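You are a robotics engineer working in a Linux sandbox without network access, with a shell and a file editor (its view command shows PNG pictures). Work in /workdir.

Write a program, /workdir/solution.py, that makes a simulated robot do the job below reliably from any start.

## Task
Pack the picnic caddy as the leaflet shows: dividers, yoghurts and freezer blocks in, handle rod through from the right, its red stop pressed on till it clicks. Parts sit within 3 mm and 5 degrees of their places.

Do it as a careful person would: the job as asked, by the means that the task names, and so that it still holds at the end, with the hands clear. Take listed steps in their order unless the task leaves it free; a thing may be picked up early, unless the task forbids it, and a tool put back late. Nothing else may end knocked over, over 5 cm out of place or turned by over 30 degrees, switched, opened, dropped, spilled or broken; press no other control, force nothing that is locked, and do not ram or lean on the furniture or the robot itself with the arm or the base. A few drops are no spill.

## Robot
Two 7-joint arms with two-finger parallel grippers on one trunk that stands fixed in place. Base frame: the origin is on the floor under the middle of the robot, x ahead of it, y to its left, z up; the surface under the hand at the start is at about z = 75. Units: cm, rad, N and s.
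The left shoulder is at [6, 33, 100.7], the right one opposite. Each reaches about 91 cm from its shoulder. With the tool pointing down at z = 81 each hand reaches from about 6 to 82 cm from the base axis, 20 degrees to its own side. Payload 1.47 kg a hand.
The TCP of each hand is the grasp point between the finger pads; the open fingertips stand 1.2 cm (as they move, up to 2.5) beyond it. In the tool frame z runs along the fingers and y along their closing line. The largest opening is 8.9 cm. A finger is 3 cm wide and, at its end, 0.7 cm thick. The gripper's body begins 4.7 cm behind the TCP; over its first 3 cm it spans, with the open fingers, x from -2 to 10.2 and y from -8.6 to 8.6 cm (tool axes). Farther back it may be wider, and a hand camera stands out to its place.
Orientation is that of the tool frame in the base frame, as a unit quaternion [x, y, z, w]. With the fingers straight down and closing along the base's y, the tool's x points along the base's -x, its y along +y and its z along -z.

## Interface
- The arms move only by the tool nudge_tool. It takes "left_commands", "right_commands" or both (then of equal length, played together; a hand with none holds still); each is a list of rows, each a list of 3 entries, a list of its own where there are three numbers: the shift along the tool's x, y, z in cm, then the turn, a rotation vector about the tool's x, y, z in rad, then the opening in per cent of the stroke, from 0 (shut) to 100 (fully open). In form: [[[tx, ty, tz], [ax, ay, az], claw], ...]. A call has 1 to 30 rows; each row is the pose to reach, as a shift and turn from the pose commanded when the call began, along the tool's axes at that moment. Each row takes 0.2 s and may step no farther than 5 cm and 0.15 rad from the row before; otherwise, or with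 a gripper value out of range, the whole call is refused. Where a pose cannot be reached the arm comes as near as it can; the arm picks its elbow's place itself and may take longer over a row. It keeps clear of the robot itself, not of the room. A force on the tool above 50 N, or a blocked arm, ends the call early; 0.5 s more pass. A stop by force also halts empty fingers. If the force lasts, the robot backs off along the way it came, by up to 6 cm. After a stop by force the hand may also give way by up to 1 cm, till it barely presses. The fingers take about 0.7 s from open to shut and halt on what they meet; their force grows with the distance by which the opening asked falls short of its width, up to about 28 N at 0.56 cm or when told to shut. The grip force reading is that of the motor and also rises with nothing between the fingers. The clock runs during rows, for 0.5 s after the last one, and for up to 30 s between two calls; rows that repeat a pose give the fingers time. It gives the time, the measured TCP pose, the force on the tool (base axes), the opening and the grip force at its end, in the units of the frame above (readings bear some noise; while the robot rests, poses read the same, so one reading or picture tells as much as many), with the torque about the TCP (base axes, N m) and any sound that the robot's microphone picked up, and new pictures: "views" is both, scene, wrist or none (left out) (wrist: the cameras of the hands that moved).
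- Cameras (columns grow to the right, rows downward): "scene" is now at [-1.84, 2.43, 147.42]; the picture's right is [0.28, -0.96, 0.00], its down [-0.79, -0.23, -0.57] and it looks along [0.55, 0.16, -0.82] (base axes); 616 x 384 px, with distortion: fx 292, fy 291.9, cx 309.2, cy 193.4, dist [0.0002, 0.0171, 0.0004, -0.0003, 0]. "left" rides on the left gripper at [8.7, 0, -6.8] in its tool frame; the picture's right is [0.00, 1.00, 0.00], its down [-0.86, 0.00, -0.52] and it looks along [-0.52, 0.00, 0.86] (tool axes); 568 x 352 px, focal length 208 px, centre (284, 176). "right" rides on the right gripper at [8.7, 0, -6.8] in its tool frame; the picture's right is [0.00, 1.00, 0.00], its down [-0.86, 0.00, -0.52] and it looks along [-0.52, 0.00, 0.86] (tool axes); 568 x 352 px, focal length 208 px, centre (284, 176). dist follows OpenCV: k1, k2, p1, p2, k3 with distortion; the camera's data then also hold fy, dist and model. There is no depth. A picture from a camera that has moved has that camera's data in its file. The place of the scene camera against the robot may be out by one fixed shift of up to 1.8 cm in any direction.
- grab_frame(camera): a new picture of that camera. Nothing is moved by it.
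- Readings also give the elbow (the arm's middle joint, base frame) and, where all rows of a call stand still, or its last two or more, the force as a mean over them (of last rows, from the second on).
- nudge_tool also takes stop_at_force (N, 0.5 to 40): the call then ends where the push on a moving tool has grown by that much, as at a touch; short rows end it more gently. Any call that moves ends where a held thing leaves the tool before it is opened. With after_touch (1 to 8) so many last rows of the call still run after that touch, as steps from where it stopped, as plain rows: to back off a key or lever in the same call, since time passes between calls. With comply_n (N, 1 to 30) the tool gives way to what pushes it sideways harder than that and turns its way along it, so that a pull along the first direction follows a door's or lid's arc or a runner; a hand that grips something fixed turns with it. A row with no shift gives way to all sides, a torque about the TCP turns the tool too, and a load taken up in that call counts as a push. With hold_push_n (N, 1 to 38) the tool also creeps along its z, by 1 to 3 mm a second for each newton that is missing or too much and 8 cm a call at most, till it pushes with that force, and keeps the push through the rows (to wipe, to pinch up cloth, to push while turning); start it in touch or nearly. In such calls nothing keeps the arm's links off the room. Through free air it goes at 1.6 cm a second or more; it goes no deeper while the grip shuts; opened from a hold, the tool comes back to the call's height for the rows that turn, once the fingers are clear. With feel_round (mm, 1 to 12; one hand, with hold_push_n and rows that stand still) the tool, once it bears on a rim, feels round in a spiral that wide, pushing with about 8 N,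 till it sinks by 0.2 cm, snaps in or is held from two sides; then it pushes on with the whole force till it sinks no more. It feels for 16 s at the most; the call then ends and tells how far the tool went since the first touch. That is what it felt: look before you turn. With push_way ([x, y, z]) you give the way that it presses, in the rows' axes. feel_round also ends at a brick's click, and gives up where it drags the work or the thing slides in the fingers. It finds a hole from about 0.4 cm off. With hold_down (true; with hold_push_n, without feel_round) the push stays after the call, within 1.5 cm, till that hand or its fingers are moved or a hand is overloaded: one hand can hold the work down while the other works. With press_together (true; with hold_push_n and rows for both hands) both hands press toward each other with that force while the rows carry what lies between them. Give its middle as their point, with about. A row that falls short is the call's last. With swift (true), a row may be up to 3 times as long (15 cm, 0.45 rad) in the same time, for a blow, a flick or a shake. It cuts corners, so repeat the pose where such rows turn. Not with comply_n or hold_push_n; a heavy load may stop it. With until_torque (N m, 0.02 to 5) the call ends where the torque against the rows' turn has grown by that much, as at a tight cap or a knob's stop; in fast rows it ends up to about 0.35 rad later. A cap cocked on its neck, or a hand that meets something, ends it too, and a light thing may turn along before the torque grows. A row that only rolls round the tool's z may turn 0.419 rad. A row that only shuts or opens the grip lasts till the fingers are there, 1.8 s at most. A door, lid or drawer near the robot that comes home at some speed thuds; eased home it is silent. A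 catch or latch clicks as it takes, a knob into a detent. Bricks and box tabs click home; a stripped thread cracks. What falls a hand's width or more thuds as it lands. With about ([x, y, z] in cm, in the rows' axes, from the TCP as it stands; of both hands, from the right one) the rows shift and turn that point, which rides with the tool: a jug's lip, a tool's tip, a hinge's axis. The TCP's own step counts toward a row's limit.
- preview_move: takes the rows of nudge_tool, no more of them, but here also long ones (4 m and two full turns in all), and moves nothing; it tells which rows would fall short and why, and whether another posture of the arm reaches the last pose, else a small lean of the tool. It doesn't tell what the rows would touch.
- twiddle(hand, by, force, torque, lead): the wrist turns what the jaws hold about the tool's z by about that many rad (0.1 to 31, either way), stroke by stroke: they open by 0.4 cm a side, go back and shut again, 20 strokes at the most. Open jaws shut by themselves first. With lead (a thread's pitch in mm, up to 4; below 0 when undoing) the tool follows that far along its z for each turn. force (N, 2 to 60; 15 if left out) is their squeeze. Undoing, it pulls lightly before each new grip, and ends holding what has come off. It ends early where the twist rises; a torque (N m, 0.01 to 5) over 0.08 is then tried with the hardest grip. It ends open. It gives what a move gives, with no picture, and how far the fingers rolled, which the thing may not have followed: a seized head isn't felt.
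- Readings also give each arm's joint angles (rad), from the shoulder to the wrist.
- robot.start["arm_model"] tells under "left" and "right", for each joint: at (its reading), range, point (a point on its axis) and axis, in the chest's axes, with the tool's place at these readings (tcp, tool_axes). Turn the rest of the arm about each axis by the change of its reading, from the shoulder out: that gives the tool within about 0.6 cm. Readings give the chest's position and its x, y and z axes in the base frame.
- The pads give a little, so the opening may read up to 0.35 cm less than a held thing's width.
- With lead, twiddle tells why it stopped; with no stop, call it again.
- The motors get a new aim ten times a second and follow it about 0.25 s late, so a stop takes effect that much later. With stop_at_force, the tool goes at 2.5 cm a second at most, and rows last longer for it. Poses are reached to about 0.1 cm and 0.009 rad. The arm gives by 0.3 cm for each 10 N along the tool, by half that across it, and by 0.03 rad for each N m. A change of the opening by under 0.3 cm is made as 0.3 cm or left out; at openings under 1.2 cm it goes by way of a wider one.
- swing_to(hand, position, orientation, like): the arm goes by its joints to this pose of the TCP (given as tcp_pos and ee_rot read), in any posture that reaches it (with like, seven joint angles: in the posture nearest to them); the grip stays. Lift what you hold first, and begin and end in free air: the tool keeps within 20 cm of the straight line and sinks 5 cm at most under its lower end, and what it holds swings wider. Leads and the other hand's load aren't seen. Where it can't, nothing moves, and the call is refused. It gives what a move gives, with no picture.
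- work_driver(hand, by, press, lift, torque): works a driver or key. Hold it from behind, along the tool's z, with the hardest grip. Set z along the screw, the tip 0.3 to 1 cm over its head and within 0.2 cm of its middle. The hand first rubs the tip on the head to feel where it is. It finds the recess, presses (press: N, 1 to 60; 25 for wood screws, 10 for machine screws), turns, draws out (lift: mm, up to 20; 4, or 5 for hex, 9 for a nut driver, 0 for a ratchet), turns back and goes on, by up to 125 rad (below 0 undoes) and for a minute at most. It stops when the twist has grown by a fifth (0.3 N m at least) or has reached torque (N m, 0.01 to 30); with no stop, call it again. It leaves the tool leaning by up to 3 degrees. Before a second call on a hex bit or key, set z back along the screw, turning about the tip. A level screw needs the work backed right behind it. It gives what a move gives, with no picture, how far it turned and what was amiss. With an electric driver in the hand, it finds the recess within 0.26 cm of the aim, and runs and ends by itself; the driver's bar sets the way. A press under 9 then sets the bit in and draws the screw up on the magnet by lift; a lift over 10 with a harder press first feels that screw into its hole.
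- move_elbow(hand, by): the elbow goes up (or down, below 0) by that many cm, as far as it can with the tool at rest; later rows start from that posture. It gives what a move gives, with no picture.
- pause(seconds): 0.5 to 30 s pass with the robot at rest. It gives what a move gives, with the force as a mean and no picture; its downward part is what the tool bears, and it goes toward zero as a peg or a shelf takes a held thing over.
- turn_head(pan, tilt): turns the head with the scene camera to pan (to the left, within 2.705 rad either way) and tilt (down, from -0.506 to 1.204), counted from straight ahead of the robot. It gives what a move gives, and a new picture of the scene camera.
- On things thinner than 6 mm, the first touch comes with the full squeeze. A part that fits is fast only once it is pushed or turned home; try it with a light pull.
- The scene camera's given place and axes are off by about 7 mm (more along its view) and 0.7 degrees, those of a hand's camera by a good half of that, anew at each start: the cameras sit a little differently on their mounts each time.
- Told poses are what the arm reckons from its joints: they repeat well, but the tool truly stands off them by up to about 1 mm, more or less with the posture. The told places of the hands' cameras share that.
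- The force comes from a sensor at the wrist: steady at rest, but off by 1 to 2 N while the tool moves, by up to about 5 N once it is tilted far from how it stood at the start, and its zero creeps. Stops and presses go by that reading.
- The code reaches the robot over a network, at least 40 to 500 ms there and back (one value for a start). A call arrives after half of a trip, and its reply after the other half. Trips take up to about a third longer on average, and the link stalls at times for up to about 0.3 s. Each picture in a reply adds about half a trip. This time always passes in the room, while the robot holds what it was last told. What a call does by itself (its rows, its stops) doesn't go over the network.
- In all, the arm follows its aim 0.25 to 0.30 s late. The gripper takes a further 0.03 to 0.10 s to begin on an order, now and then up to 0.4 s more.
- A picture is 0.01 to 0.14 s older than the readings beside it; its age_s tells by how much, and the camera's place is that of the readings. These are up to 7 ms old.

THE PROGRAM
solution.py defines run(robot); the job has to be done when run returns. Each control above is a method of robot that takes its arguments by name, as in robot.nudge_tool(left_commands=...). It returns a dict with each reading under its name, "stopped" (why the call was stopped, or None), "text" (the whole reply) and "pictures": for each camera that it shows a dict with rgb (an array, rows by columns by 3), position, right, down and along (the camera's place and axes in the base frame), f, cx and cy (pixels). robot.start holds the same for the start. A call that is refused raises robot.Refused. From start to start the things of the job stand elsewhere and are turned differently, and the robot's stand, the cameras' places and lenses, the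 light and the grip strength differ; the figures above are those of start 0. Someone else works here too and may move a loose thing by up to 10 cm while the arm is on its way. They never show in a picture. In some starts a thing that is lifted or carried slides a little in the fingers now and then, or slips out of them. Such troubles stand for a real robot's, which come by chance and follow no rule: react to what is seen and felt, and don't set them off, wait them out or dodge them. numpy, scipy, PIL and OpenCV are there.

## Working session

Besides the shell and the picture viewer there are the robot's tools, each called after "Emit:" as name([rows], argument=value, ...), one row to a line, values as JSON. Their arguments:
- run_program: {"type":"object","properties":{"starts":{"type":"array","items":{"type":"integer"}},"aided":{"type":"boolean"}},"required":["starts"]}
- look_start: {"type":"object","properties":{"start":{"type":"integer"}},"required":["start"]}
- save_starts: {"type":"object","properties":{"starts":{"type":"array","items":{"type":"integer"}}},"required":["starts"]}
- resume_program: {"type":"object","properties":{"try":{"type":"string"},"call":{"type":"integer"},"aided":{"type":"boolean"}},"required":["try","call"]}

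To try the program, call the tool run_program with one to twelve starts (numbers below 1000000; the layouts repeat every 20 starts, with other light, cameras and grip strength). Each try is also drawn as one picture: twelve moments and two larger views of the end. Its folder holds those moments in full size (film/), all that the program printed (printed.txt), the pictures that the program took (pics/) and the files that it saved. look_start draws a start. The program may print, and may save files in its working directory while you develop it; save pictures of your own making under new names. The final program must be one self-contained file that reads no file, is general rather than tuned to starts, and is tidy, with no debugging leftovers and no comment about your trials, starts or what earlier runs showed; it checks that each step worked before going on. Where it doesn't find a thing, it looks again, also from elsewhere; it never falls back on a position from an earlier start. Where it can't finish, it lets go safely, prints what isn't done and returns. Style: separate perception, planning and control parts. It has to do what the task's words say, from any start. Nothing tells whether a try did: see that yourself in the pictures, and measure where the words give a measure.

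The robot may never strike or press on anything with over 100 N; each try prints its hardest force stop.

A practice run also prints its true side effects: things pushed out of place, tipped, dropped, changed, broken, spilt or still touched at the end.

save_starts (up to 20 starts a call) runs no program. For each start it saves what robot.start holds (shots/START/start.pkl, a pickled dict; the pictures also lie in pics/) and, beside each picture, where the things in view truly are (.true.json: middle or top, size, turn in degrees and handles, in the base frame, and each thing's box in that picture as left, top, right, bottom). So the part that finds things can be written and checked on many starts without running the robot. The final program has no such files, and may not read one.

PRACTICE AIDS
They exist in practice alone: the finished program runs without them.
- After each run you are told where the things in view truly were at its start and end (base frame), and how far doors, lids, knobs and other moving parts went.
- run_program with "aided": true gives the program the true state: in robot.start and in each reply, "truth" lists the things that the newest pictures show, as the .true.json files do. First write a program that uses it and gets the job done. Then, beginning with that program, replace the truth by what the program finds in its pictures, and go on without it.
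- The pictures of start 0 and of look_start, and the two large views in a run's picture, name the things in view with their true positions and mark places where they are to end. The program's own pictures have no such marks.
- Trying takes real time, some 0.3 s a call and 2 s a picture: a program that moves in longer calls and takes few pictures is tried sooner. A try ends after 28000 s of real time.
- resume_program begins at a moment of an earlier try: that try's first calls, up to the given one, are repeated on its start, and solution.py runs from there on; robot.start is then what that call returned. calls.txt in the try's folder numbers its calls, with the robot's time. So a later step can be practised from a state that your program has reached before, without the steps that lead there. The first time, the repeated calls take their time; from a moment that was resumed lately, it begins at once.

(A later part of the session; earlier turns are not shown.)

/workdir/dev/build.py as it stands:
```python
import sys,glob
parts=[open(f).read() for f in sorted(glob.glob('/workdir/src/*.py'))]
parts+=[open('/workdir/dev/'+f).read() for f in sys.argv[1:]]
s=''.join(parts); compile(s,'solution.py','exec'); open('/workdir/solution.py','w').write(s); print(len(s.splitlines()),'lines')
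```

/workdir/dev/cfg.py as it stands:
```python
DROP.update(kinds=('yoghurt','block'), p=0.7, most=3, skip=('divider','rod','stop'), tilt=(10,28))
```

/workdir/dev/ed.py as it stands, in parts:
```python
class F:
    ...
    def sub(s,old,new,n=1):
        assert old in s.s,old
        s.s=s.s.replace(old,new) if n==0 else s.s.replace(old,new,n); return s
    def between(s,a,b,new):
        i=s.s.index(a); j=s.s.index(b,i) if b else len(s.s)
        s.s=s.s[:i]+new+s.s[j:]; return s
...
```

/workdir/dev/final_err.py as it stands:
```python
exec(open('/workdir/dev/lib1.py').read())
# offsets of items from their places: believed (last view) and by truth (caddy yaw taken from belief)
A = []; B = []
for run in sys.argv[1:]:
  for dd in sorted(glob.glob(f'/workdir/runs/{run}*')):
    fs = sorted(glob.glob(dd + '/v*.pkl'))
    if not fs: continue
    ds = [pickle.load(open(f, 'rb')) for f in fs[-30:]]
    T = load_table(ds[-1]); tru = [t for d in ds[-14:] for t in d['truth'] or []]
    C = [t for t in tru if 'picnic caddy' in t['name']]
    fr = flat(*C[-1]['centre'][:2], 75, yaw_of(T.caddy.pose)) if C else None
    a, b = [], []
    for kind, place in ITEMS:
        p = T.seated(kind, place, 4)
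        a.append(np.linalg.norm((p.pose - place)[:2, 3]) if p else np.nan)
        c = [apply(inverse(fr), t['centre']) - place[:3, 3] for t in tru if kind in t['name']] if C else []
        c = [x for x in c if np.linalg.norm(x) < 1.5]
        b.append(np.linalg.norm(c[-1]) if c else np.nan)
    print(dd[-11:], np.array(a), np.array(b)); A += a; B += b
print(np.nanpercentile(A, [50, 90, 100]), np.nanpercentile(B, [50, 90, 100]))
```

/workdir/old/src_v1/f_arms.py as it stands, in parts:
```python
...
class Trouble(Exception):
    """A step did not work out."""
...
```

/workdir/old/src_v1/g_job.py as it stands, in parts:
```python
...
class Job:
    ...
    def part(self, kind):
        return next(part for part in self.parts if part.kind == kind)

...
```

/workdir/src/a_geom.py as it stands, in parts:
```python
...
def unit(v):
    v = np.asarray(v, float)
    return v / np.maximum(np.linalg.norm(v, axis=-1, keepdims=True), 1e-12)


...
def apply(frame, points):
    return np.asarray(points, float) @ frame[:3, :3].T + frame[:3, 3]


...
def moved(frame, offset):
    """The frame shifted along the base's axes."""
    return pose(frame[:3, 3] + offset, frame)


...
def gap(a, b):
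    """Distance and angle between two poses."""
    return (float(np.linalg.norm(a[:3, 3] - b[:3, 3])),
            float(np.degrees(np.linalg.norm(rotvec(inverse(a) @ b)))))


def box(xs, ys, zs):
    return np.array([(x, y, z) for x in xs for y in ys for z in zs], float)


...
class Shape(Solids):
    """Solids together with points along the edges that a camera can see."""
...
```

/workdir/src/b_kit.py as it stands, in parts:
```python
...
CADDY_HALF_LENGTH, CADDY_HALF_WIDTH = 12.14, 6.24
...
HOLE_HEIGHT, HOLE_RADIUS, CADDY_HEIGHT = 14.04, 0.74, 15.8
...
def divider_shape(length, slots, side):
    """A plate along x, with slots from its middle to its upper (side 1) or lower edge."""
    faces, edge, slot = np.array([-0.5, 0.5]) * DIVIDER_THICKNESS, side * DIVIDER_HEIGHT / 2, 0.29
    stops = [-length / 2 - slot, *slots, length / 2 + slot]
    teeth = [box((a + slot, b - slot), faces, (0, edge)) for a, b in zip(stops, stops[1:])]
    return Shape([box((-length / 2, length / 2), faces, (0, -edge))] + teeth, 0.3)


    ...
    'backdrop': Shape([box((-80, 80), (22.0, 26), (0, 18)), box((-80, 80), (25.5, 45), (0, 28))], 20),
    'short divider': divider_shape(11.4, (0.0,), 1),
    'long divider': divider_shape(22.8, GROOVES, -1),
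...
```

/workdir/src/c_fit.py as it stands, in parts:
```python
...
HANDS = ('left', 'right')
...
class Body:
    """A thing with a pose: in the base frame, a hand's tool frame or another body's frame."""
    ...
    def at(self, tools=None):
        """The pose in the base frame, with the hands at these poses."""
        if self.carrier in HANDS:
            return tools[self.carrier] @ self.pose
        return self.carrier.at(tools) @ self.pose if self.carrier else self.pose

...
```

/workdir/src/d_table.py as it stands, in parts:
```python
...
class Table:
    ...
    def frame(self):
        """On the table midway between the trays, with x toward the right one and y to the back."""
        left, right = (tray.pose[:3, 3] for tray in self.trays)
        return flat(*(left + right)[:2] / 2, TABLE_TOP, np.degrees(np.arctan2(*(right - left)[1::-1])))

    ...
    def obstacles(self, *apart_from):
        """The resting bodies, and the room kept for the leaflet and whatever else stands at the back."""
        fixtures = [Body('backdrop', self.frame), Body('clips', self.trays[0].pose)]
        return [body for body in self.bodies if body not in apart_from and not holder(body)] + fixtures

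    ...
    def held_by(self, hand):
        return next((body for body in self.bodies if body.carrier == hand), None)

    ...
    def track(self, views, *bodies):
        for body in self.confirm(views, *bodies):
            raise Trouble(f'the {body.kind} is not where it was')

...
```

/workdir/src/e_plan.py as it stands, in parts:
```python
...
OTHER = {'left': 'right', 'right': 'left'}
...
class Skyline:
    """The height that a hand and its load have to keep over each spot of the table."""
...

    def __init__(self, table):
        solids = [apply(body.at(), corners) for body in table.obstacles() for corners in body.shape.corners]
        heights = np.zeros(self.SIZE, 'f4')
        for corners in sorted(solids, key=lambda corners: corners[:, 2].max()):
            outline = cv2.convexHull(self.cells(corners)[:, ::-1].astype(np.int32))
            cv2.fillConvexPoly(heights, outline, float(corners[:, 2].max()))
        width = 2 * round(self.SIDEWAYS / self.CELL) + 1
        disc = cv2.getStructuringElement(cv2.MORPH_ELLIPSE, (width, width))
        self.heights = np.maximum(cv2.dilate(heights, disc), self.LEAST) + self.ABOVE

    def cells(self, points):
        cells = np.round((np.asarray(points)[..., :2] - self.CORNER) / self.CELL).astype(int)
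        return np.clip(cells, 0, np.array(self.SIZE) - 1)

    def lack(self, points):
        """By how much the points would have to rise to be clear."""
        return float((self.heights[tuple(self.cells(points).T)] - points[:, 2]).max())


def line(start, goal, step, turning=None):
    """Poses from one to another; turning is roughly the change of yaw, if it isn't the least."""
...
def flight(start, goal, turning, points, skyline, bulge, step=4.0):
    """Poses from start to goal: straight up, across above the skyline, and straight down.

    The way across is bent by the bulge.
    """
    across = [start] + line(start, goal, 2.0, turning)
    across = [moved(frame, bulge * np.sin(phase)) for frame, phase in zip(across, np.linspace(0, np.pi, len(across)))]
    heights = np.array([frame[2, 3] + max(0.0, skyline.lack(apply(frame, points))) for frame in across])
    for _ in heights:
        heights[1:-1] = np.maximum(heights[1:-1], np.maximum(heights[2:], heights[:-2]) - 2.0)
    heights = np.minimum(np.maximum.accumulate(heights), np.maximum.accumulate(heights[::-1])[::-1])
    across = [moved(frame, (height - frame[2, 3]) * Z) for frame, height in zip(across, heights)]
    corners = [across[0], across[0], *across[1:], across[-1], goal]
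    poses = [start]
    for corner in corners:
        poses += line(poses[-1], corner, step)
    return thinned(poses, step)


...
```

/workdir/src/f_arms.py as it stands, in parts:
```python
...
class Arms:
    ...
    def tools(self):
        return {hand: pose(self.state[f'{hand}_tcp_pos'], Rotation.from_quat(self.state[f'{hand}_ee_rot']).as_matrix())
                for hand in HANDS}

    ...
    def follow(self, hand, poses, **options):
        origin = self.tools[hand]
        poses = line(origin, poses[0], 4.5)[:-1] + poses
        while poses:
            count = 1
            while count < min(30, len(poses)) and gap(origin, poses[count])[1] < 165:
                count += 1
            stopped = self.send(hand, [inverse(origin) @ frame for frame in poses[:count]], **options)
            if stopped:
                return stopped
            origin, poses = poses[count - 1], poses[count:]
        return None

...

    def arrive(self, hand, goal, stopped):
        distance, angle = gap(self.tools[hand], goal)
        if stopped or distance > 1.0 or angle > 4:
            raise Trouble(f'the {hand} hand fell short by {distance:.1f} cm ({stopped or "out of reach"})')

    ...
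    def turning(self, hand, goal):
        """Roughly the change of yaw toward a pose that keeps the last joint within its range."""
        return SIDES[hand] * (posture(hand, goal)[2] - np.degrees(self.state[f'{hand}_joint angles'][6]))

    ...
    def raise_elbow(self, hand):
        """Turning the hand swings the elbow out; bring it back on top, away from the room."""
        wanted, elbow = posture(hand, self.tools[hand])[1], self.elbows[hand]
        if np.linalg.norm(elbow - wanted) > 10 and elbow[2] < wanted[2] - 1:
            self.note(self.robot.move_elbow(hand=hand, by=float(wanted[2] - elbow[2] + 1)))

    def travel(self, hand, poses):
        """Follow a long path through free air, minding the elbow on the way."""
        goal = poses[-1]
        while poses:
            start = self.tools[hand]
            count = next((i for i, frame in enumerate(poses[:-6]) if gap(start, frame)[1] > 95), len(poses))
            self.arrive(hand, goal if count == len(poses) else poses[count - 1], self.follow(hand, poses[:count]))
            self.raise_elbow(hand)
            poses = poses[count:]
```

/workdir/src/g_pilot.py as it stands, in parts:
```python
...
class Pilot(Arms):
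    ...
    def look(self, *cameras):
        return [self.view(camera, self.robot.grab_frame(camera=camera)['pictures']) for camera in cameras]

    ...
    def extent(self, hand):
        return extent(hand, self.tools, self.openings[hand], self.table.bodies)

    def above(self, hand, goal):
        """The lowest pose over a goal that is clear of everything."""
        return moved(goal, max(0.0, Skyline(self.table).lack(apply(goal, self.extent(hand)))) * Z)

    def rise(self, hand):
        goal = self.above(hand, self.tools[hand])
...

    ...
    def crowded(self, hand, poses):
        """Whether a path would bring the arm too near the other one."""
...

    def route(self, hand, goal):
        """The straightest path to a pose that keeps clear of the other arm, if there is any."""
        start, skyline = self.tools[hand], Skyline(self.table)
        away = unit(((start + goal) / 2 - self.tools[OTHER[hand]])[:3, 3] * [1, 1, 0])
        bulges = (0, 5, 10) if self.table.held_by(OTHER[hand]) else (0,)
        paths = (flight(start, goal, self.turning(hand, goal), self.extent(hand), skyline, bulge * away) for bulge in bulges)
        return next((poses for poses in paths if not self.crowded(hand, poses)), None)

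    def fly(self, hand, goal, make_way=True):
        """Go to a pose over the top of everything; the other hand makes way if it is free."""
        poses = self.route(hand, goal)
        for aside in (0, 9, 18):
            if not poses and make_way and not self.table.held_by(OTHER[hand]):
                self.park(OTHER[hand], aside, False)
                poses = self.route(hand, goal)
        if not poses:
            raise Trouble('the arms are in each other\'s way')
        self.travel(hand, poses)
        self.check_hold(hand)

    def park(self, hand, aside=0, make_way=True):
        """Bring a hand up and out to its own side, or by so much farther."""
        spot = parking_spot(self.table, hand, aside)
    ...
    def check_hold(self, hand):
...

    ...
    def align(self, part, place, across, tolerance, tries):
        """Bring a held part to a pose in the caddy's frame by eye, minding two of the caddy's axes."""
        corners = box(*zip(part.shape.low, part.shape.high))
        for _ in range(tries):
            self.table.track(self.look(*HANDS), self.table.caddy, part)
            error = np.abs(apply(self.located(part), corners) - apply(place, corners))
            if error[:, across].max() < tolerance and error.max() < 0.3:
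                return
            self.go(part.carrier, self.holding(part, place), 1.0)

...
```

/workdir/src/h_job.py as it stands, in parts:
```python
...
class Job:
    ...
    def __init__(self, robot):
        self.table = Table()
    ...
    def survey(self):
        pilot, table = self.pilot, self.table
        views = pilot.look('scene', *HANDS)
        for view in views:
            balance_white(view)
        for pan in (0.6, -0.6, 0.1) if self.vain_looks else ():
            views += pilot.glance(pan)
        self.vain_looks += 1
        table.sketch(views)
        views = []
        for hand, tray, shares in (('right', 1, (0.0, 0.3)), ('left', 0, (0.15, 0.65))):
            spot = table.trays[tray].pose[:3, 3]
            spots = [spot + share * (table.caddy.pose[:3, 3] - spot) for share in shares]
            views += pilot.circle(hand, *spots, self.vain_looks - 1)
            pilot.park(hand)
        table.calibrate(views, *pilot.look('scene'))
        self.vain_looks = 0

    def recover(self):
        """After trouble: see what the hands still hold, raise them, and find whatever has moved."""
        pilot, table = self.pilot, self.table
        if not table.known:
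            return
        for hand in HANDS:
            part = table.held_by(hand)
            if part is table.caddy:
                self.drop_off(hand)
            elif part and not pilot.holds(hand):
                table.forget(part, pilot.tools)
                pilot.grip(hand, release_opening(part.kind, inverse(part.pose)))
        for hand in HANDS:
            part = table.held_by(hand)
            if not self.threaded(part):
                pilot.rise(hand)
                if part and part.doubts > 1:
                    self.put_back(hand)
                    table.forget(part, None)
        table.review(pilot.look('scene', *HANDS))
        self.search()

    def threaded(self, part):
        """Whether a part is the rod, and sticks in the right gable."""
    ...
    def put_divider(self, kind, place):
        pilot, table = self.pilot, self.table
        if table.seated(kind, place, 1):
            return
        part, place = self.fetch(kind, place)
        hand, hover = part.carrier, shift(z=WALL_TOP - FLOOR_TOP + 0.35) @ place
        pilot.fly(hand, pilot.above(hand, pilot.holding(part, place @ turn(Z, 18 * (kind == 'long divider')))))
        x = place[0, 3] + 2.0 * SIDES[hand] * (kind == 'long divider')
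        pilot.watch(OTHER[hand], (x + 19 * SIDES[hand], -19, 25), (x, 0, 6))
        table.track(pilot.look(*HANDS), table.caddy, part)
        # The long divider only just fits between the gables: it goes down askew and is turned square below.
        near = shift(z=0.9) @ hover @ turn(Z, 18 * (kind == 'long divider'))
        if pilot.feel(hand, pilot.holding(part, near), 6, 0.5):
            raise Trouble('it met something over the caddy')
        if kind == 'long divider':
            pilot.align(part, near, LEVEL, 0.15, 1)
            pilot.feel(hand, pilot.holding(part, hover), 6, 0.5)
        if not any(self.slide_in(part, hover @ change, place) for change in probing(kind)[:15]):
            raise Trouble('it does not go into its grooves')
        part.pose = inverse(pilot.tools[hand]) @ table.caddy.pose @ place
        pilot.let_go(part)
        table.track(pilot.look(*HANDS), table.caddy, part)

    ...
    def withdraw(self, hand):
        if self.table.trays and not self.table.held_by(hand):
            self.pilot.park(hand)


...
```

```bash
cd /workdir && grep -v "stops so far" runs/023_start50/notes.txt | sed -n 1,200p | cut -c1-200 | awk '$1>=95 && $1<=200' | head -70; cat dev/moved.py
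```

```text
96 231   feel left 3 False short [ 0.02  0.04 -0.07] [0.2 0.5 0.2]
97 237   feel left 5 True short [0.03 0.   0.39] [0.1 0.4 0.1]
97 237   rest short divider in caddy [-5.68  0.    3.1 ] [0. 0. 1.] 0.95
101 240   see l+r | caddy s0.98 d0.12/0.2 err[ 0.05 -0.    0.1 ] tilt 0 | short divider s0.92 d0.00/0.0 err[ 0.02 -0.    0.05] tilt 0
101 240 STEP put in the short divider
101 240   plan short divider 0.0 left [44.31 41.56 77.81] tool z [ 0. -0. -1.] grip [0.   0.   1.81] yaw 99 open 2.2 0.1s
105 248   see l | short divider s0.87 d0.13/0.1 err[-0.85  5.84  0.01] tilt 0
107 252   feel left 7 False short [ 0.03 -0.02 -0.06] [-0.3  0.2  0.2]
108 254   grip left short divider asked 0 got 0.48 26.9
113 262   see l+r | caddy s0.96 d1.92/1.7 err[0.08 0.02 0.09] tilt 0 | short divider@l s0.65 d0.09/1.1 err[-5.85 -0.85  0.01] tilt 0
114 268   feel left 6 False short [-0.05  0.02  0.  ] [-0.2  0.3  0.1]
116 268   see l+r | caddy s0.98 d0.02/0.0 err[0.07 0.04 0.08] tilt 0 | short divider@l s0.74 d0.87/22.5 err[-6.34 -0.81 -0.78] tilt 1
119 270   see l+r | caddy s0.97 d0.02/0.0 err[-0.03  0.05  0.09] tilt 0 | short divider@l s0.62 d0.10/0.6 err[-6.41 -0.86  0.46] tilt 9
120 274   feel left 3 True short [-0.01 -0.04  0.56] [-0.5  0.3  0.9]
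123 275   see l+r | caddy s0.98 d0.01/0.0 err[-0.03  0.04  0.09] tilt 0 | short divider@l s0.72 d0.06/1.2 err[-6.48 -0.81  0.08] tilt 4
126 277   see l+r | caddy s0.97 d0.01/0.0 err[-0.02  0.02  0.09] tilt 0 | short divider@l s0.70 d0.06/0.3 err[-6.44 -0.82  0.31] tilt 6
127 280   feel left 3 True short [ 0.04 -0.03  0.8 ] [-0.2  0.4  0.7]
130 281   see l+r | caddy s0.97 d0.02/0.0 err[-0.04  0.03  0.09] tilt 0 | short divider@l s0.70 d0.07/0.1 err[-6.51 -0.82  0.29] tilt 6
133 283   see l+r | caddy s0.97 d0.01/0.0 err[-0.03  0.03  0.09] tilt 0 | short divider@l s0.72 d0.07/0.7 err[-6.51 -0.79  0.33] tilt 6
136 285   see l+r | caddy s0.97 d0.01/0.0 err[-0.03  0.03  0.09] tilt 0 | short divider@l s0.74 d0.01/0.1 err[-6.52 -0.77  0.33] tilt 6
138 289   feel left 3 True short [ 0.01 -0.01  0.93] [-0.5  0.7  0.5]
141 290   see l+r | caddy s0.97 d0.01/0.0 err[-0.03  0.02  0.09] tilt 0 | short divider@l s0.73 d0.12/1.5 err[-6.42 -0.88  0.4 ] tilt 5
144 292   see l+r | caddy s0.98 d0.01/0.0 err[-0.03  0.03  0.09] tilt 0 | short divider@l s0.73 d0.02/0.5 err[-6.43 -0.86  0.3 ] tilt 4
147 294   see l+r | caddy s0.97 d0.00/0.0 err[-0.03  0.03  0.09] tilt 0 | short divider@l s0.73 d0.04/0.6 err[-6.53 -0.87  0.21] tilt 3
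149 298   feel left 3 True short [0.01 0.   0.73] [-0.5  0.5  0.3]
152 299   see l+r | caddy s0.97 d0.01/0.0 err[-0.02  0.04  0.09] tilt 0 | short divider@l s0.74 d0.05/0.5 err[-6.52 -0.87  0.21] tilt 3
155 301   see l+r | caddy s0.97 d0.02/0.0 err[-0.02  0.02  0.09] tilt 0 | short divider@l s0.76 d0.06/0.3 err[-6.47 -0.89  0.2 ] tilt 2
158 303   see l+r | caddy s0.97 d0.01/0.0 err[-0.02  0.03  0.09] tilt 0 | short divider@l s0.72 d0.04/0.6 err[-6.45 -0.88  0.12] tilt 2
160 307   feel left 3 True short [ 0.05 -0.01  0.66] [-0.5  0.1  0.6]
163 308   see l+r | caddy s0.96 d0.01/0.0 err[-0.04  0.03  0.09] tilt 0 | short divider@l s0.77 d0.11/0.4 err[-6.38 -0.88  0.1 ] tilt 1
166 311   see l+r | caddy s0.97 d0.02/0.0 err[-0.02  0.02  0.09] tilt 0 | short divider@l s0.77 d0.06/0.1 err[-6.32 -0.77  0.08] tilt 1
169 313   see l+r | caddy s0.97 d0.01/0.0 err[-0.02  0.03  0.09] tilt 0 | short divider@l s0.75 d0.02/0.3 err[-6.32 -0.78  0.05] tilt 1
171 317   feel left 3 True short [0.01 0.   0.64] [-0.2  0.2  0.3]
174 318   see l+r | caddy s0.98 d0.01/0.0 err[-0.03  0.02  0.09] tilt 0 | short divider@l s0.72 d0.07/0.7 err[-6.25 -0.78  0.08] tilt 1
177 320   see l+r | caddy s0.96 d0.01/0.0 err[-0.03  0.03  0.09] tilt 0 | short divider@l s0.73 d0.10/0.4 err[-6.17 -0.87  0.05] tilt 0
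180 322   see l+r | caddy s0.98 d0.02/0.0 err[-0.02  0.02  0.1 ] tilt 0 | short divider@l s0.74 d0.10/1.0 err[-6.1  -0.81  0.09] tilt 1
182 326   feel left 3 True short [ 0.03 -0.02  0.61] [-0.5  0.7  0.4]
185 328   see l+r | caddy s0.98 d0.01/0.0 err[-0.03  0.02  0.09] tilt 0 | short divider@l s0.72 d0.11/0.2 err[-6.07 -0.76 -0.02] tilt 2
188 330   see l+r | caddy s0.98 d0.02/0.0 err[-0.03  0.03  0.09] tilt 0 | short divider@l s0.73 d0.01/0.7 err[-6.02 -0.82  0.06] tilt 2
189 333   feel left 3 True short [ 0.06 -0.02  0.62] [-0.4  0.7  0.5]
192 334   see l+r | caddy s0.98 d0.02/0.0 err[-0.04  0.02  0.09] tilt 0 | short divider@l s0.73 d0.07/0.5 err[-5.92 -0.89  0.04] tilt 2
195 336   see l+r | caddy s0.97 d0.02/0.0 err[-0.02  0.03  0.09] tilt 0 | short divider@l s0.74 d0.06/0.5 err[-5.97 -0.74  0.03] tilt 2
198 338   see l+r | caddy s0.97 d0.01/0.0 err[-0.02  0.04  0.09] tilt 0 | short divider@l s0.71 d0.02/0.9 err[-5.87 -0.7  -0.08] tilt 3
200 342   feel left 3 True short [-0.05 -0.02  0.71] [-0.1  0.5  0.4]

# ---- development: emulated moves by someone else (the belief is shifted), and blocks set off centre ----
RNG2 = np.random.default_rng(int(time.time()) + 1)
MOVED = set()
def shifted(table, part):
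    for _ in range(200):
        d, a = RNG2.uniform(3, 10), RNG2.uniform(0, 6.28)
        fr = pose(part.pose[:3, 3] + d * np.array([np.cos(a), np.sin(a), 0]), turn(Z, RNG2.uniform(-25, 25) * (part.kind != 'caddy' or 0.15)) @ part.pose)
        others = [b for b in table.obstacles(part, *(table.trays if part is not table.caddy else [])) if b.carrier is not part and (b.kind != 'clips' or part.kind == 'caddy')]
        if clearance(part.shape, fr, others) > 0.8 and apply(inverse(table.frame), fr[:3, 3])[1] > (-9 if part is not table.caddy else -3):
            note('MOVED', part.kind, part.pose[:2, 3], '-> belief', fr[:2, 3]); part.pose = fr; return
_fetch = Job.fetch
def fetch(self, kind, place):
    t = self.table
    if kind not in MOVED and RNG2.random() < 0.6 and not self.in_hand(kind):
        MOVED.add(kind)
        if RNG2.random() < 0.3 and 'caddy' not in MOVED: MOVED.add('caddy'); shifted(t, t.caddy)
        else: shifted(t, plan_fetch(t, t.spare(kind), place)[1].part)
    return _fetch(self, kind, place)
Job.fetch = fetch
for nm, kind in (('fetch_rod', 'rod'), ('fetch_stop', 'stop')):
    def before(s, *a, kind=kind):
        if kind not in MOVED: MOVED.add(kind); shifted(s.table, s.table.of_kind(kind)[0])
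    wrap_method(Job, nm, before=before)
_stand_in = Job.stand_in
def stand_in(self, part, place):
    if part.kind == 'freezer block' and not part.corrections:
        a = RNG2.uniform(0, 6.28); _stand_in(self, part, shift(0.3 * np.cos(a), 0.3 * np.sin(a)) @ place); part.pose = place
    else: _stand_in(self, part, place)
Job.stand_in = stand_in
```

```bash
cd /workdir && export OMP_NUM_THREADS=1 OPENBLAS_NUM_THREADS=1; for s in 48 49; do grep -E "grip.*block|PRINT|MOVE" runs/023_start$s/notes.txt | cut -c1-160; done; python dev/final_err.py 023
```

```text
41 103 MOVED caddy [45.35 11.09] -> belief [40.37  8.13]
54 130 PRINT put in the short divider: the caddy is not where it was
198 340 MOVED freezer block [ 43.35 -33.35] -> belief [ 43.26 -36.83]
204 358 PRINT put in the freezer block: the freezer block is not where it was
222 394   grip right freezer block asked 0 got 4.39 27.2
237 425   grip right freezer block asked 0 got 4.39 28.0
283 525 MOVED grape yoghurt [ 43.17 -25.74] -> belief [ 45.3  -20.58]
286 532 PRINT put in the grape yoghurt: the grape yoghurt is not where it was
353 693 MOVED orange yoghurt [ 33.99 -25.87] -> belief [ 41.05 -21.7 ]
356 704 PRINT put in the orange yoghurt: the orange yoghurt is not where it was
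402 816   grip left freezer block asked 0 got 1.76 27.8
415 840   grip left freezer block asked 0 got 1.76 28.0
429 862 MOVED rod [32.3  40.94] -> belief [35.51 42.48]
434 875 PRINT thread the rod: the rod is not where it was
502 990 MOVED stop [37.33 33.48] -> belief [33.48 28.54]
507 1002 PRINT press the stop on: the stop is not where it was
565 1113 PRINT The caddy is packed.
24 45 MOVED caddy [53.83 19.79] -> belief [44.48 20.96]
36 100 PRINT put in the short divider: the caddy is not where it was
172 304 MOVED freezer block [ 39.41 -21.9 ] -> belief [ 39.32 -25.38]
180 323 PRINT put in the freezer block: the freezer block is not where it was
200 373   grip left freezer block asked 0 got 4.4 26.1
217 408   grip right freezer block asked 0 got 4.4 25.7
263 508 MOVED grape yoghurt [ 48.79 -14.28] -> belief [50.92 -9.12]
269 525 PRINT put in the grape yoghurt: the grape yoghurt is not where it was
344 727 MOVED orange yoghurt [ 39.47 -14.35] -> belief [ 46.53 -10.18]
347 739 PRINT put in the orange yoghurt: the orange yoghurt is not where it was
393 845   grip left freezer block asked 0 got 1.75 26.1
406 869   grip left freezer block asked 0 got 1.75 26.0
420 892 MOVED rod [36.49 49.54] -> belief [39.7  51.08]
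427 908 PRINT thread the rod: the fingers met something on their way to the rod
489 1020 MOVED stop [41.51 42.29] -> belief [37.67 37.34]
494 1030 PRINT press the stop on: the stop is not where it was
551 1143 PRINT The caddy is packed.
023_start48 [0.08 0.03 0.04 0.12 0.12 0.02 0.04 0.1 ] [0.1  0.08 0.05 0.12 0.13 0.01 0.06 0.08]
023_start49 [0.09 0.16 0.14 0.11 0.14 0.05 0.07 0.14] [0.08 0.16 0.06 0.11 0.11 0.03 0.06 0.09]
023_start50 [nan nan nan nan nan nan nan nan] [nan nan nan nan nan nan nan nan]
[0.1  0.14 0.16] [0.08 0.13 0.16]
```

```bash
cd /workdir && grep -E "both|heard: [^N]|hardest" runs/023_start49/notes.txt | tail -32 | cut -c1-230; grep -E "both" runs/023_start48/notes.txt | tail -6 | cut -c1-200; cat dev/who_moved.py; cat dev/allmock.sh
```

```text
539 1119   both 0.15 [ 0.7  3.  -0.1] [-0.4 -2.9  0.7] [52.57 35.15 90.13] [55.13  4.51 90.06] False
540 1120   both 0.15 [ 0.3  5.8 -0.1] [-2.  -6.7  1.8] [52.58 35.16 90.12] [55.2   4.54 90.1 ] False
541 1121   both 0.15 [ 0.1  7.1 -0.2] [-1.4 -7.4  1.6] [52.58 35.15 90.12] [55.2   4.54 90.1 ] False
542 1122   both 0.15 [ 0.5 10.4 -0.2] [ -3.7 -11.4   2.8] [52.58 35.14 90.12] [55.21  4.55 90.1 ] False
543 1124   both 0.15 [ 0.2 11.8 -0.1] [ -3.9 -12.7   3.1] [52.57 35.14 90.13] [55.23  4.56 90.1 ] False
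544 1125   both 0.15 [-0.8 14.4  0.2] [ -3.9 -14.    3.2] [52.57 35.13 90.13] [55.24  4.56 90.1 ] False
545 1126   both 0.15 [-1.3 15.8  0.3] [ -4.  -16.4   3.7] [52.58 35.12 90.13] [55.26  4.57 90.08] False
546 1128   both 0.15 [-0.4 17.6  0. ] [ -4.1 -18.2   4. ] [52.58 35.12 90.13] [55.28  4.57 90.09] False
547 1129    ! nudge_tool heard: snap | heard: snap
547 1129    ! nudge_tool stops so far: 1, the hardest at 50 N | heard: snap
547 1129    ! nudge_tool stopped in row 3 (left hand): the force on the tool passed its limit at 50 N (the readings are from after the stop); the commanded pose is now the measured one | heard: snap
547 1129   both 0.15 [0.6 2.  0.3] [-0.5 -0.6  0.3] [52.6  35.15 90.16] [55.31  4.65 90.1 ] True
548 1131    ! nudge_tool stops so far: 1, the hardest at 50 N | heard: None
548 1131   both -1.2 [ 0.8 -0.3 -0.3] [-0.6 -0.1  0.3] [52.53 36.29 90.12] [55.46  3.35 90.15] True
549 1136    ! nudge_tool stops so far: 1, the hardest at 50 N | heard: None
550 1140    ! nudge_tool stops so far: 1, the hardest at 50 N | heard: None
551 1143    ! nudge_tool stops so far: 1, the hardest at 50 N | heard: None
556 1093   both 0.15 [-0.3 14.5  0.2] [ -3.5 -14.2   4.6] [46.07 24.4  90.09] [45.2  -6.23 90.  ] False
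557 1095   both 0.15 [-1.2 18.4  0.8] [ -3.5 -16.2   4.8] [46.07 24.4  90.09] [45.21 -6.22 90.  ] False
558 1096   both 0.15 [-1.6 20.3  1.2] [ -6.1 -20.7   6.8] [46.08 24.39 90.09] [45.25 -6.19 90.  ] False
559 1097   both 0.15 [-0.1 22.3  0.9] [ -6.4 -22.4   7. ] [46.07 24.39 90.09] [45.28 -6.19 90.01] False
560 1098   both 0.15 [-1.7 26.   2.8] [ -6.5 -24.7   7.3] [46.08 24.37 90.14] [45.31 -6.12 90.01] True
561 1101   both -2.55 [-0.6  0.6 -0.7] [-0.6 -0.5  0.4] [46.06 25.59 90.1 ] [45.13 -7.45 90.02] True
import glob, pickle, sys, json, numpy as np
n = 0
for dd in sorted(sum((glob.glob(f'/workdir/runs/{a}*') for a in sys.argv[1:]), [])):
    fs = sorted(glob.glob(dd + '/v*.pkl'))
    if len(fs) < 13: continue
    s = int(dd.split('start')[1]) % 20
    first = json.load(open(f'/workdir/shots/{s}/pics/000_scene.true.json'))['things']
    known = [(t['name'], np.array(t['centre'])) for t in first]; n += 1; said = set()
    for f in fs:
        d = pickle.load(open(f, 'rb'))
        for t in d.get('truth') or []:
            c = np.array(t['centre']); same = [np.linalg.norm(c - p) for nm, p in known if nm == t['name']]
            if not same: known.append((t['name'], c)); continue
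            z0 = [p[2] for nm, p in known if nm == t['name']][0]
            if min(same) > 1 and abs(c[2] - z0) < 0.15 and (t['name'], tuple(c.round())) not in said:
                said.add((t['name'], tuple(c.round()))); known.append((t['name'], c)); print(dd[-11:], f[-8:-4], t['name'], c, round(min(same), 1))
print(n, 'runs')
export OMP_NUM_THREADS=1 OPENBLAS_NUM_THREADS=1
cd /workdir; python dev/mock.py 0 1 2 3 4 5 6 7 8 9 > /tmp/mock_a.txt 2>&1 & python dev/mock.py 10 11 12 13 14 15 16 17 18 19 > /tmp/mock_b.txt 2>&1; wait; cat /tmp/mock_a.txt /tmp/mock_b.txt
```

```bash
cd /workdir && cp -r src old/src_023 && cat > /tmp/e1.py <<'EOF'
import sys; sys.path.insert(0,'dev')
from ed import F
with F('src/b_kit.py') as f:
    f.sub("""    'short divider': divider_shape(11.4""","""    'leeway': Shape([box((-CADDY_HALF_LENGTH - 8, CADDY_HALF_LENGTH + 8), (-10, 10), (0, CADDY_HEIGHT))], 20),
    'short divider': divider_shape(11.4""")
with F('src/e_plan.py') as f:
    f.sub("""    def __init__(self, table):
        solids = [apply(body.at(), corners) for body in table.obstacles() for corners in body.shape.corners]""",
"""    def __init__(self, obstacles):
        solids = [apply(body.at(), corners) for body in obstacles for corners in body.shape.corners]""")
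    f.sub("""    def lack(self, points):
        \"\"\"By how much the points would have to rise to be clear.\"\"\"
        return float((self.heights[tuple(self.cells(points).T)] - points[:, 2]).max())
""","""    def over(self, frame, points):
        \"\"\"A frame, raised by as much as some points in it need to be clear.\"\"\"
        points = apply(frame, points)
        return moved(frame, max(0.0, (self.heights[tuple(self.cells(points).T)] - points[:, 2]).max()) * Z)
""")
    f.sub("heights = np.array([frame[2, 3] + max(0.0, skyline.lack(apply(frame, points))) for frame in across])",
          "heights = np.array([skyline.over(frame, points)[2, 3] for frame in across])")
with F('src/f_arms.py') as f:
    f.sub("""    def arrive(self, hand, goal, stopped):
        distance, angle = gap(self.tools[hand], goal)
        if stopped or distance > 1.0 or angle > 4:""","""    def land(self, hand, goal):
        \"\"\"Go down to a pose, ready to stop at anything that has been put in the way.\"\"\"
        if np.greater(gap(self.tools[hand], goal), (0.3, 1)).any():
            self.arrive(hand, goal, self.follow(hand, line(self.tools[hand], goal, 1.0) + [goal], stop_at_force=10))

    def arrive(self, hand, goal, stopped, slack=1):
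        distance, angle = gap(self.tools[hand], goal)
        if stopped or distance > slack or angle > 4 * slack:""")
    f.sub("""        goal = poses[-1]
        while poses:
            start""","""        while poses:
            start""")
    f.sub("self.arrive(hand, goal if count == len(poses) else poses[count - 1], self.follow(hand, poses[:count]))",
          "self.arrive(hand, poses[count - 1], self.follow(hand, poses[:count]), 3)")
    f.sub("Turning the hand swings the elbow out; bring it back on top, away from the room.","The elbow strays as the hand moves and turns; bring it back on top, away from the room.")
with F('src/g_pilot.py') as f:
    f.sub("return moved(goal, max(0.0, Skyline(self.table).lack(apply(goal, self.extent(hand)))) * Z)","return Skyline(self.table.obstacles()).over(goal, self.extent(hand))")
    f.between("    def route(self, hand, goal):","    def fly(self", '''    def route(self, hand, goal):
        """The straightest path to a spot over a pose that keeps clear of the other arm, if there is any.

        It also clears the caddy if that has been moved since it was last seen.
        """
        table, start, points = self.table, self.tools[hand], self.extent(hand)
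        skyline = Skyline(table.obstacles() + [Body('leeway', (table.caddy or table.trays[0]).pose)])
        top = skyline.over(goal, points)
        away = unit(((start + goal) / 2 - self.tools[OTHER[hand]])[:3, 3] * [1, 1, 0])
        for bulge in (0, 5, 10) if table.held_by(OTHER[hand]) else (0,):
            poses = flight(start, top, self.turning(hand, goal), points, skyline, bulge * away)
            if not self.crowded(hand, poses + line(top, goal, 3)):
                return poses
        return None

''')
    f.sub("""        self.travel(hand, poses)
        self.check_hold(hand)
""","""        self.travel(hand, poses)
        self.check_hold(hand)
        self.land(hand, goal)
        self.check_hold(hand)
""")
    f.sub("""        for _ in range(tries):
            self.table.track(self.look(*HANDS), self.table.caddy, part)""","""        self.raise_elbow(part.carrier)
        for _ in range(tries):
            self.table.track(self.look(*HANDS), self.table.caddy, part)""")
with F('src/h_job.py') as f:
    f.sub("""            if not self.threaded(part):
                pilot.rise(hand)""","""            pilot.raise_elbow(hand)
            if not self.threaded(part):
                pilot.rise(hand)""")
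    f.sub("""            raise Trouble('it does not go into its grooves')""","""            part.doubts += 2
            raise Trouble('it does not go into its grooves')""")
EOF
python /tmp/e1.py && cat dev/ed.py && grep -n "Skyline\|lack" src/*.py dev/mock.py dev/m8.py && cat dev/mock.py
```

```text
class F:
    def __init__(s,name): s.p='/workdir/'+name; s.s=open(s.p).read()
    def sub(s,old,new,n=1):
        assert old in s.s,old
        s.s=s.s.replace(old,new) if n==0 else s.s.replace(old,new,n); return s
    def between(s,a,b,new):
        i=s.s.index(a); j=s.s.index(b,i) if b else len(s.s)
        s.s=s.s[:i]+new+s.s[j:]; return s
    def __enter__(s): return s
    def __exit__(s,t,*a):
        if t is None: open(s.p,'w').write(s.s)
src/c_fit.py:206:    or less where its colour is lacking.
src/e_plan.py:118:class Skyline:
src/e_ways.py:272:    slack = max(0.0, table.half_gap - CADDY_HALF_LENGTH - 2.5)
src/e_ways.py:273:    way = np.array([np.clip(here[0], -slack, slack), here[1] - 3.5 * (here[1] > 7)]) - here
src/f_arms.py:68:    def arrive(self, hand, goal, stopped, slack=1):
src/f_arms.py:70:        if stopped or distance > slack or angle > 4 * slack:
src/g_pilot.py:30:        return Skyline(self.table.obstacles()).over(goal, self.extent(hand))
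src/g_pilot.py:53:        skyline = Skyline(table.obstacles() + [Body('leeway', (table.caddy or table.trays[0]).pose)])
# kinematic mock with perfect perception: checks planning, crowding, reach and clearances
exec(open('/workdir/dev/lib1.py').read())
import traceback
class Mock:
    class Refused(Exception): pass
    def __init__(s, start):
        s.start = dict(pickle.load(open(f'/workdir/shots/{start}/start.pkl', 'rb'))); s.st = s.start; s.n = 0; s.width = {}; s.worst = {}; s.step = ''
    def low(s, key, v):
        if v < s.worst.get(key, (9e9,))[0]: s.worst[key] = (round(v, 2), s.step)
    def nudge_tool(s, **kw):
        s.n += 1; st = dict(s.st); P = s.job.pilot; T = s.job.table
        for h in HANDS:
            rows = kw.get(h + '_commands')
            if not rows: continue
            assert len(rows) <= 30
            o = P.tools[h]; last = np.eye(4)
            for t, r, c in rows:
                f = pose(t, rotation(r)); d, a = gap(last, f); last = f
                assert d <= 5.001 and a <= 8.6, ('row', d, a)
                s.low('gap', gap_between(limbs(h, o @ f, P.openings[h]), P.limbs(OTHER[h]))); s.low('-strain', -strain(h, o @ f))
                if s.check and np.linalg.norm((o @ f - P.tools[OTHER[h]])[:3, 3]) < 25: s.low('hands', separation(gripper_shape(round(P.openings[h], 1)), gripper_shape(round(P.openings[OTHER[h]], 1)), inverse(P.tools[OTHER[h]]) @ o @ f, 1.5))
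                if s.check: s.low('room', clearance(gripper_shape(round(P.openings[h], 1)), o @ f, [b for b in T.obstacles() if b is not s.target and b is not s.released and not (b.kind in ('rod', 'stop') and b.carrier)]))
            f = o @ last; _, e, roll = posture(h, f); w = c / 100 * FULL_OPENING
            if w > s.width.get(h, 0): s.width[h] = 0
            st.update({h + '_tcp_pos': f[:3, 3], h + '_ee_rot': Rotation.from_matrix(f[:3, :3]).as_quat(), h + '_elbow': e, h + '_opening': max(w, s.width.get(h, 0)), h + '_joint angles': [0] * 6 + [np.radians(roll)]})
        st['stopped'] = None; s.st = st
        if len(kw) == 2 and 'left_commands' in kw and 'right_commands' in kw: s.press = getattr(s, 'press', 0) + 1; st['heard'] = 'snap' if s.press == 9 else None
        return st
    def move_elbow(s, hand, by): s.st = dict(s.st, **{hand + '_elbow': posture(hand, s.job.pilot.tools[hand])[1]}); return s.st
Pilot.look = lambda s, *c: []
Table.confirm = lambda s, v, *b: []
Table.review = lambda s, v: None
Table.sketch = lambda s, v: None
Table.calibrate = lambda s, *v: setattr(s, 'known', True)
Table.read_label = lambda s, v: None
_close = Pilot.close_on
def close_on(s, way, out): s.robot.target = way.part; s.robot.closing = way; s.robot.grips.append(f'{way.part.kind[0]}{way.hand[0].upper()}' + (f'/{angle_between(way.grip[:3, 2], -Z):.0f}' if way.part.kind in dict(ITEMS) and way.grip[2, 2] > -.99 else '') + f'*{(inverse(s.table.frame) @ way.part.at(s.tools))[1, 3]:.0f}' * (floor_under(way.part.at(s.tools), s.table.trays) == 75)); _close(s, way, out); s.robot.closing = None
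Pilot.close_on = close_on
_grip = Pilot.grip
def grip(s, hand, opening):
    if s.robot.closing: s.robot.width[hand] = width(s.robot.closing.part.kind, s.robot.closing.grip)
    return _grip(s, hand, opening)
Pilot.grip = grip
_let = Pilot.let_go
def let_go(s, part, *a): s.robot.released = part; _let(s, part, *a)
Pilot.let_go = let_go
def feel(s, hand, goal, force, step=0.15):
    short = {(4, 0.12): 1.0, (5, 0.17): 0.4, (6, 0.12): 1.4, (2.5, 0.1): 0.8}.get((force, step), 0)
    if short: goal = moved(goal, short * unit((s.tools[hand] - goal)[:3, 3]))
    s.follow(hand, line(s.tools[hand], goal, max(step, 0.5))); return bool(short)
Pilot.feel = feel
_att = Job.attempt
def attempt(s, name, step): s.pilot.robot.step = name; return _att(s, name, step)
Job.attempt = attempt
def make(start, check=True):
    R = Mock(start); R.check = check; R.grips = []; R.target = R.closing = R.released = None; J = R.job = Job(R); T = J.table; B = true_bodies(start)
    T.trays = B[:2]; T.caddy = [b for b in B if b.kind == 'caddy'][0]; T.parts = [b for b in B[2:] if b.kind != 'caddy']
    for p in T.parts: p.pose = T.squared(p)
    return R, J, T
if __name__ == '__main__':
    for start in map(int, sys.argv[1:]):
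        R, J, T = make(start); t0 = time.time()
        try: undone = J.do()
        except Exception: undone = traceback.format_exc()[-250:]
        print(start, 'calls', R.n, undone[:1] if isinstance(undone, list) else undone, *[f'{k} {v[0]:.2f} {v[1][-6:]},' for k, v in R.worst.items()], round(time.time() - t0), *R.grips, flush=True)
```

```bash
cd /workdir && cat > /tmp/e2.py <<'EOF'
import sys; sys.path.insert(0,'dev')
from ed import F
with F('src/g_pilot.py') as f:
    f.sub("(table.caddy or table.trays[0]).pose","table.caddy.pose")
with F('src/h_job.py') as f:
    f.sub("if self.table.trays and not self.table.held_by(hand):","if self.table.caddy and not self.table.held_by(hand):")
EOF
python /tmp/e2.py; cp /tmp/mock_a.txt /tmp/mock_a_old.txt; cp /tmp/mock_b.txt /tmp/mock_b_old.txt; head -c 600 dev/lib1.py; python dev/build.py hooks.py; bash dev/allmock.sh | cut -c1-130; echo; cat /tmp/mock_a_old.txt /tmp/mock_b_old.txt | cut -c1-130
```

```text
import glob, json, pickle, sys, time
exec(''.join(open(f).read() for f in sorted(glob.glob('/workdir/src/*.py'))))
np.set_printoptions(precision=2, suppress=True, linewidth=200)
KINDS = {'picnic caddy': 'caddy', 'short divider': 'short divider', 'long divider': 'long divider', 'freezer block': 'freezer block',
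         'grape yoghurt': 'grape yoghurt', 'orange yoghurt': 'orange yoghurt', 'handle rod': 'rod', 'red end stop': 'stop'}
def true_bodies(s):
    T = json.load(open(f'/workdir/shots/{s % 20}/pics/000_scene.true.json'))['things']
    L = [t for t in T if 'long div' in t['name']][0]; I =2470 lines
0 calls 303 [] gap 1.73  block, -strain -1.35 he kit, room -0.05 top on, hands 1.50 ivider, 29 cL*6 sL sL sL lL fL fR gL gL gR oL 
1 calls 288 [] gap 0.93  block, -strain -1.54 he kit, room -0.05 top on, hands 1.50 ivider, 27 sL sL sL lL fL fR gL gL gL oL oL oR
2 calls 284 [] gap 0.97 oghurt, -strain -1.42 oghurt, room -0.05 top on, hands 0.73 oghurt, 59 sL sL sL lL fR/24 fR gL gR/12 gR/12
3 calls 298 [] gap 2.12  block, -strain -1.25 he kit, room -0.05 top on, hands 1.50 ivider, 27 cL*9 sL sL sL lL fL fR gL gL gR oL 
4 calls 302 [] gap 0.79 ivider, -strain -1.09  block, room -0.05 top on, hands 0.31 ivider, 42 cL*5 sL sL sL lL fL/12 fR/12 gL gL 
5 calls 288 [] gap 1.23 he rod, -strain -1.12 he kit, room -0.05 top on, hands 0.61 he rod, 39 sL sL sL lL fR fR gL gR gR oL oR oR
6 calls 296 [] gap 2.80 he rod, -strain -1.50 he kit, room -0.05 top on, hands 1.50 ivider, 27 cL*13 sL sL sL lL fR fR gR gR gR oR
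7 calls 290 [] gap 1.23 he rod, -strain -0.90  block, room -0.05 top on, hands 0.61 he rod, 50 sL sL sL lL fR/24 fR gL gL/12 gL/24
8 calls 296 [] gap 2.71 he rod, -strain -0.88 he kit, room -0.05 top on, hands 1.50 ivider, 29 cL*6 sL sL sL lL fR fR gL gR gR oL 
9 calls 286 [] gap 1.49  block, -strain -1.24  block, room -0.05 top on, hands 1.50 ivider, 27 sL sL sL lL fL fR gL gL gL oL oL oL
10 calls 297 [] gap 1.75 he rod, -strain -1.52 he kit, room -0.05 top on, hands 1.05 he rod, 27 cL*6 sL sL sL lL fR fR gR gR gR oR
11 calls 295 [] gap 1.86  block, -strain -1.28 he kit, room -0.05 top on, hands 1.50 ivider, 26 cL*9 sL sL sL lL fL fL gL gL gL oL
12 calls 296 [] gap 0.55 oghurt, -strain -1.08 he kit, room -0.05 top on, hands 0.61 he rod, 26 cL*12 sL sL sL lL fR fR gL gR gR o
13 calls 289 [] gap 1.71 ivider, -strain -0.78 he kit, room -0.05 top on, hands 1.50 ivider, 26 sL sL sL lL fR fR gL gR gR oL oR o
14 calls 278 [] gap 0.79 ivider, -strain -1.12 he kit, room -0.05 top on, hands 0.31 ivider, 42 sL sL sL lL fR fR gL gR gR oL oL o
15 calls 288 [] gap 1.23 he rod, -strain -1.35 oghurt, room -0.05 top on, hands 0.61 he rod, 49 sL sL sL lL fR/24 fR gL gR/12 gR/1
16 calls 294 [] gap 2.27 he rod, -strain -1.01 he kit, room -0.05 top on, hands 1.50 ivider, 44 cL*8 sL sL sL lL fR fR gL gR gR oL
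17 calls 302 [] gap 0.97 oghurt, -strain -1.10 he kit, room -0.05 top on, hands 0.61 he rod, 28 cL*10 sL sL sL lL fR fR gL gR gR o
18 calls 305 [] gap 1.70 ivider, -strain -1.26 he kit, room -0.05 top on, hands 1.50 ivider, 28 cL*7 sL sL sL lL fL/12 fR gL gL gR
19 calls 301 [] gap 1.23 he rod, -strain -1.11 he kit, room -0.05 top on, hands 0.61 he rod, 27 cL*7 sL sL sL lL fR fR gL gR gR oL

0 calls 280 [] gap 1.73  block, -strain -1.35 he kit, room -0.05 top on, hands 1.50 ivider, 27 cL*6 sL sL sL lL fL fR gL gL gR oL 
1 calls 267 [] gap 0.93  block, -strain -1.54 he kit, room -0.05 top on, hands 1.50 ivider, 26 sL sL sL lL fL fR gL gL gL oL oL oR
2 calls 264 [] gap 0.97 oghurt, -strain -1.05 oghurt, room -0.05 top on, hands 1.50 ivider, 58 sL sL sL lL fR/24 fR gL gR/12 gR/12
3 calls 277 [] gap 2.12  block, -strain -1.25 he kit, room -0.05 top on, hands 1.50 ivider, 27 cL*9 sL sL sL lL fL fR gL gL gR oL 
4 calls 278 [] gap 0.79 ivider, -strain -0.82 oghurt, room -0.05 top on, hands 0.31 ivider, 41 cL*5 sL sL sL lL fL/12 fR/12 gL gL 
5 calls 266 [] gap 1.23 he rod, -strain -1.12 he kit, room -0.05 top on, hands 0.61 he rod, 37 sL sL sL lL fR fR gL gR gR oL oR oR
6 calls 276 [] gap 2.80 he rod, -strain -1.50 he kit, room -0.05 top on, hands 1.50 ivider, 25 cL*13 sL sL sL lL fR fR gR gR gR oR
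7 calls 269 [] gap 1.23 he rod, -strain -0.89 he kit, room -0.05 top on, hands 0.61 he rod, 48 sL sL sL lL fR/24 fR gL gL/12 gL/24
8 calls 276 [] gap 2.71 he rod, -strain -0.88 he kit, room -0.05 top on, hands 1.50 ivider, 27 cL*6 sL sL sL lL fR fR gL gR gR oL 
9 calls 266 [] gap 1.49  block, -strain -1.20 he kit, room -0.05 top on, hands 1.50 ivider, 26 sL sL sL lL fL fR gL gL gL oL oL oL
10 calls 276 [] gap 1.75 he rod, -strain -1.52 he kit, room -0.05 top on, hands 1.05 he rod, 26 cL*6 sL sL sL lL fR fR gR gR gR oR
11 calls 277 [] gap 1.86  block, -strain -1.28 he kit, room -0.05 top on, hands 1.50 ivider, 25 cL*9 sL sL sL lL fL fL gL gL gL oL
12 calls 277 [] gap 0.96 top on, -strain -1.08 he kit, room -0.05 top on, hands 0.61 he rod, 26 cL*12 sL sL sL lL fR fR gL gR gR o
13 calls 267 [] gap 1.71 ivider, -strain -0.78 he kit, room -0.05 top on, hands 1.50 ivider, 26 sL sL sL lL fR fR gL gR gR oL oR o
14 calls 257 [] gap 0.79 ivider, -strain -1.12 he kit, room -0.05 top on, hands 0.31 ivider, 41 sL sL sL lL fR fR gL gR gR oL oL o
15 calls 267 [] gap 1.23 he rod, -strain -1.26 he kit, room -0.05 top on, hands 0.61 he rod, 50 sL sL sL lL fR/24 fR gL gR/12 gR/1
16 calls 273 [] gap 2.27 he rod, -strain -1.01 he kit, room -0.05 top on, hands 1.50 ivider, 43 cL*8 sL sL sL lL fR fR gL gR gR oL
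17 calls 280 [] gap 1.23 he rod, -strain -1.10 he kit, room -0.05 top on, hands 0.61 he rod, 27 cL*10 sL sL sL lL fR fR gL gR gR o
18 calls 282 [] gap 1.70 ivider, -strain -1.26 he kit, room -0.05 top on, hands 1.50 ivider, 27 cL*7 sL sL sL lL fL/12 fR gL gL gR
19 calls 280 [] gap 1.23 he rod, -strain -1.11 he kit, room -0.05 top on, hands 0.61 he rod, 26 cL*7 sL sL sL lL fR fR gL gR gR oL
```

```bash
cd /workdir && echo "DROP.update(kinds=('divider',), p=0.6, most=2, skip=('yoghurt','block','rod','stop'), tilt=(0,25))" > dev/cfg.py && python dev/build.py hooks.py drop.py cfg.py
```

```text
2492 lines
```

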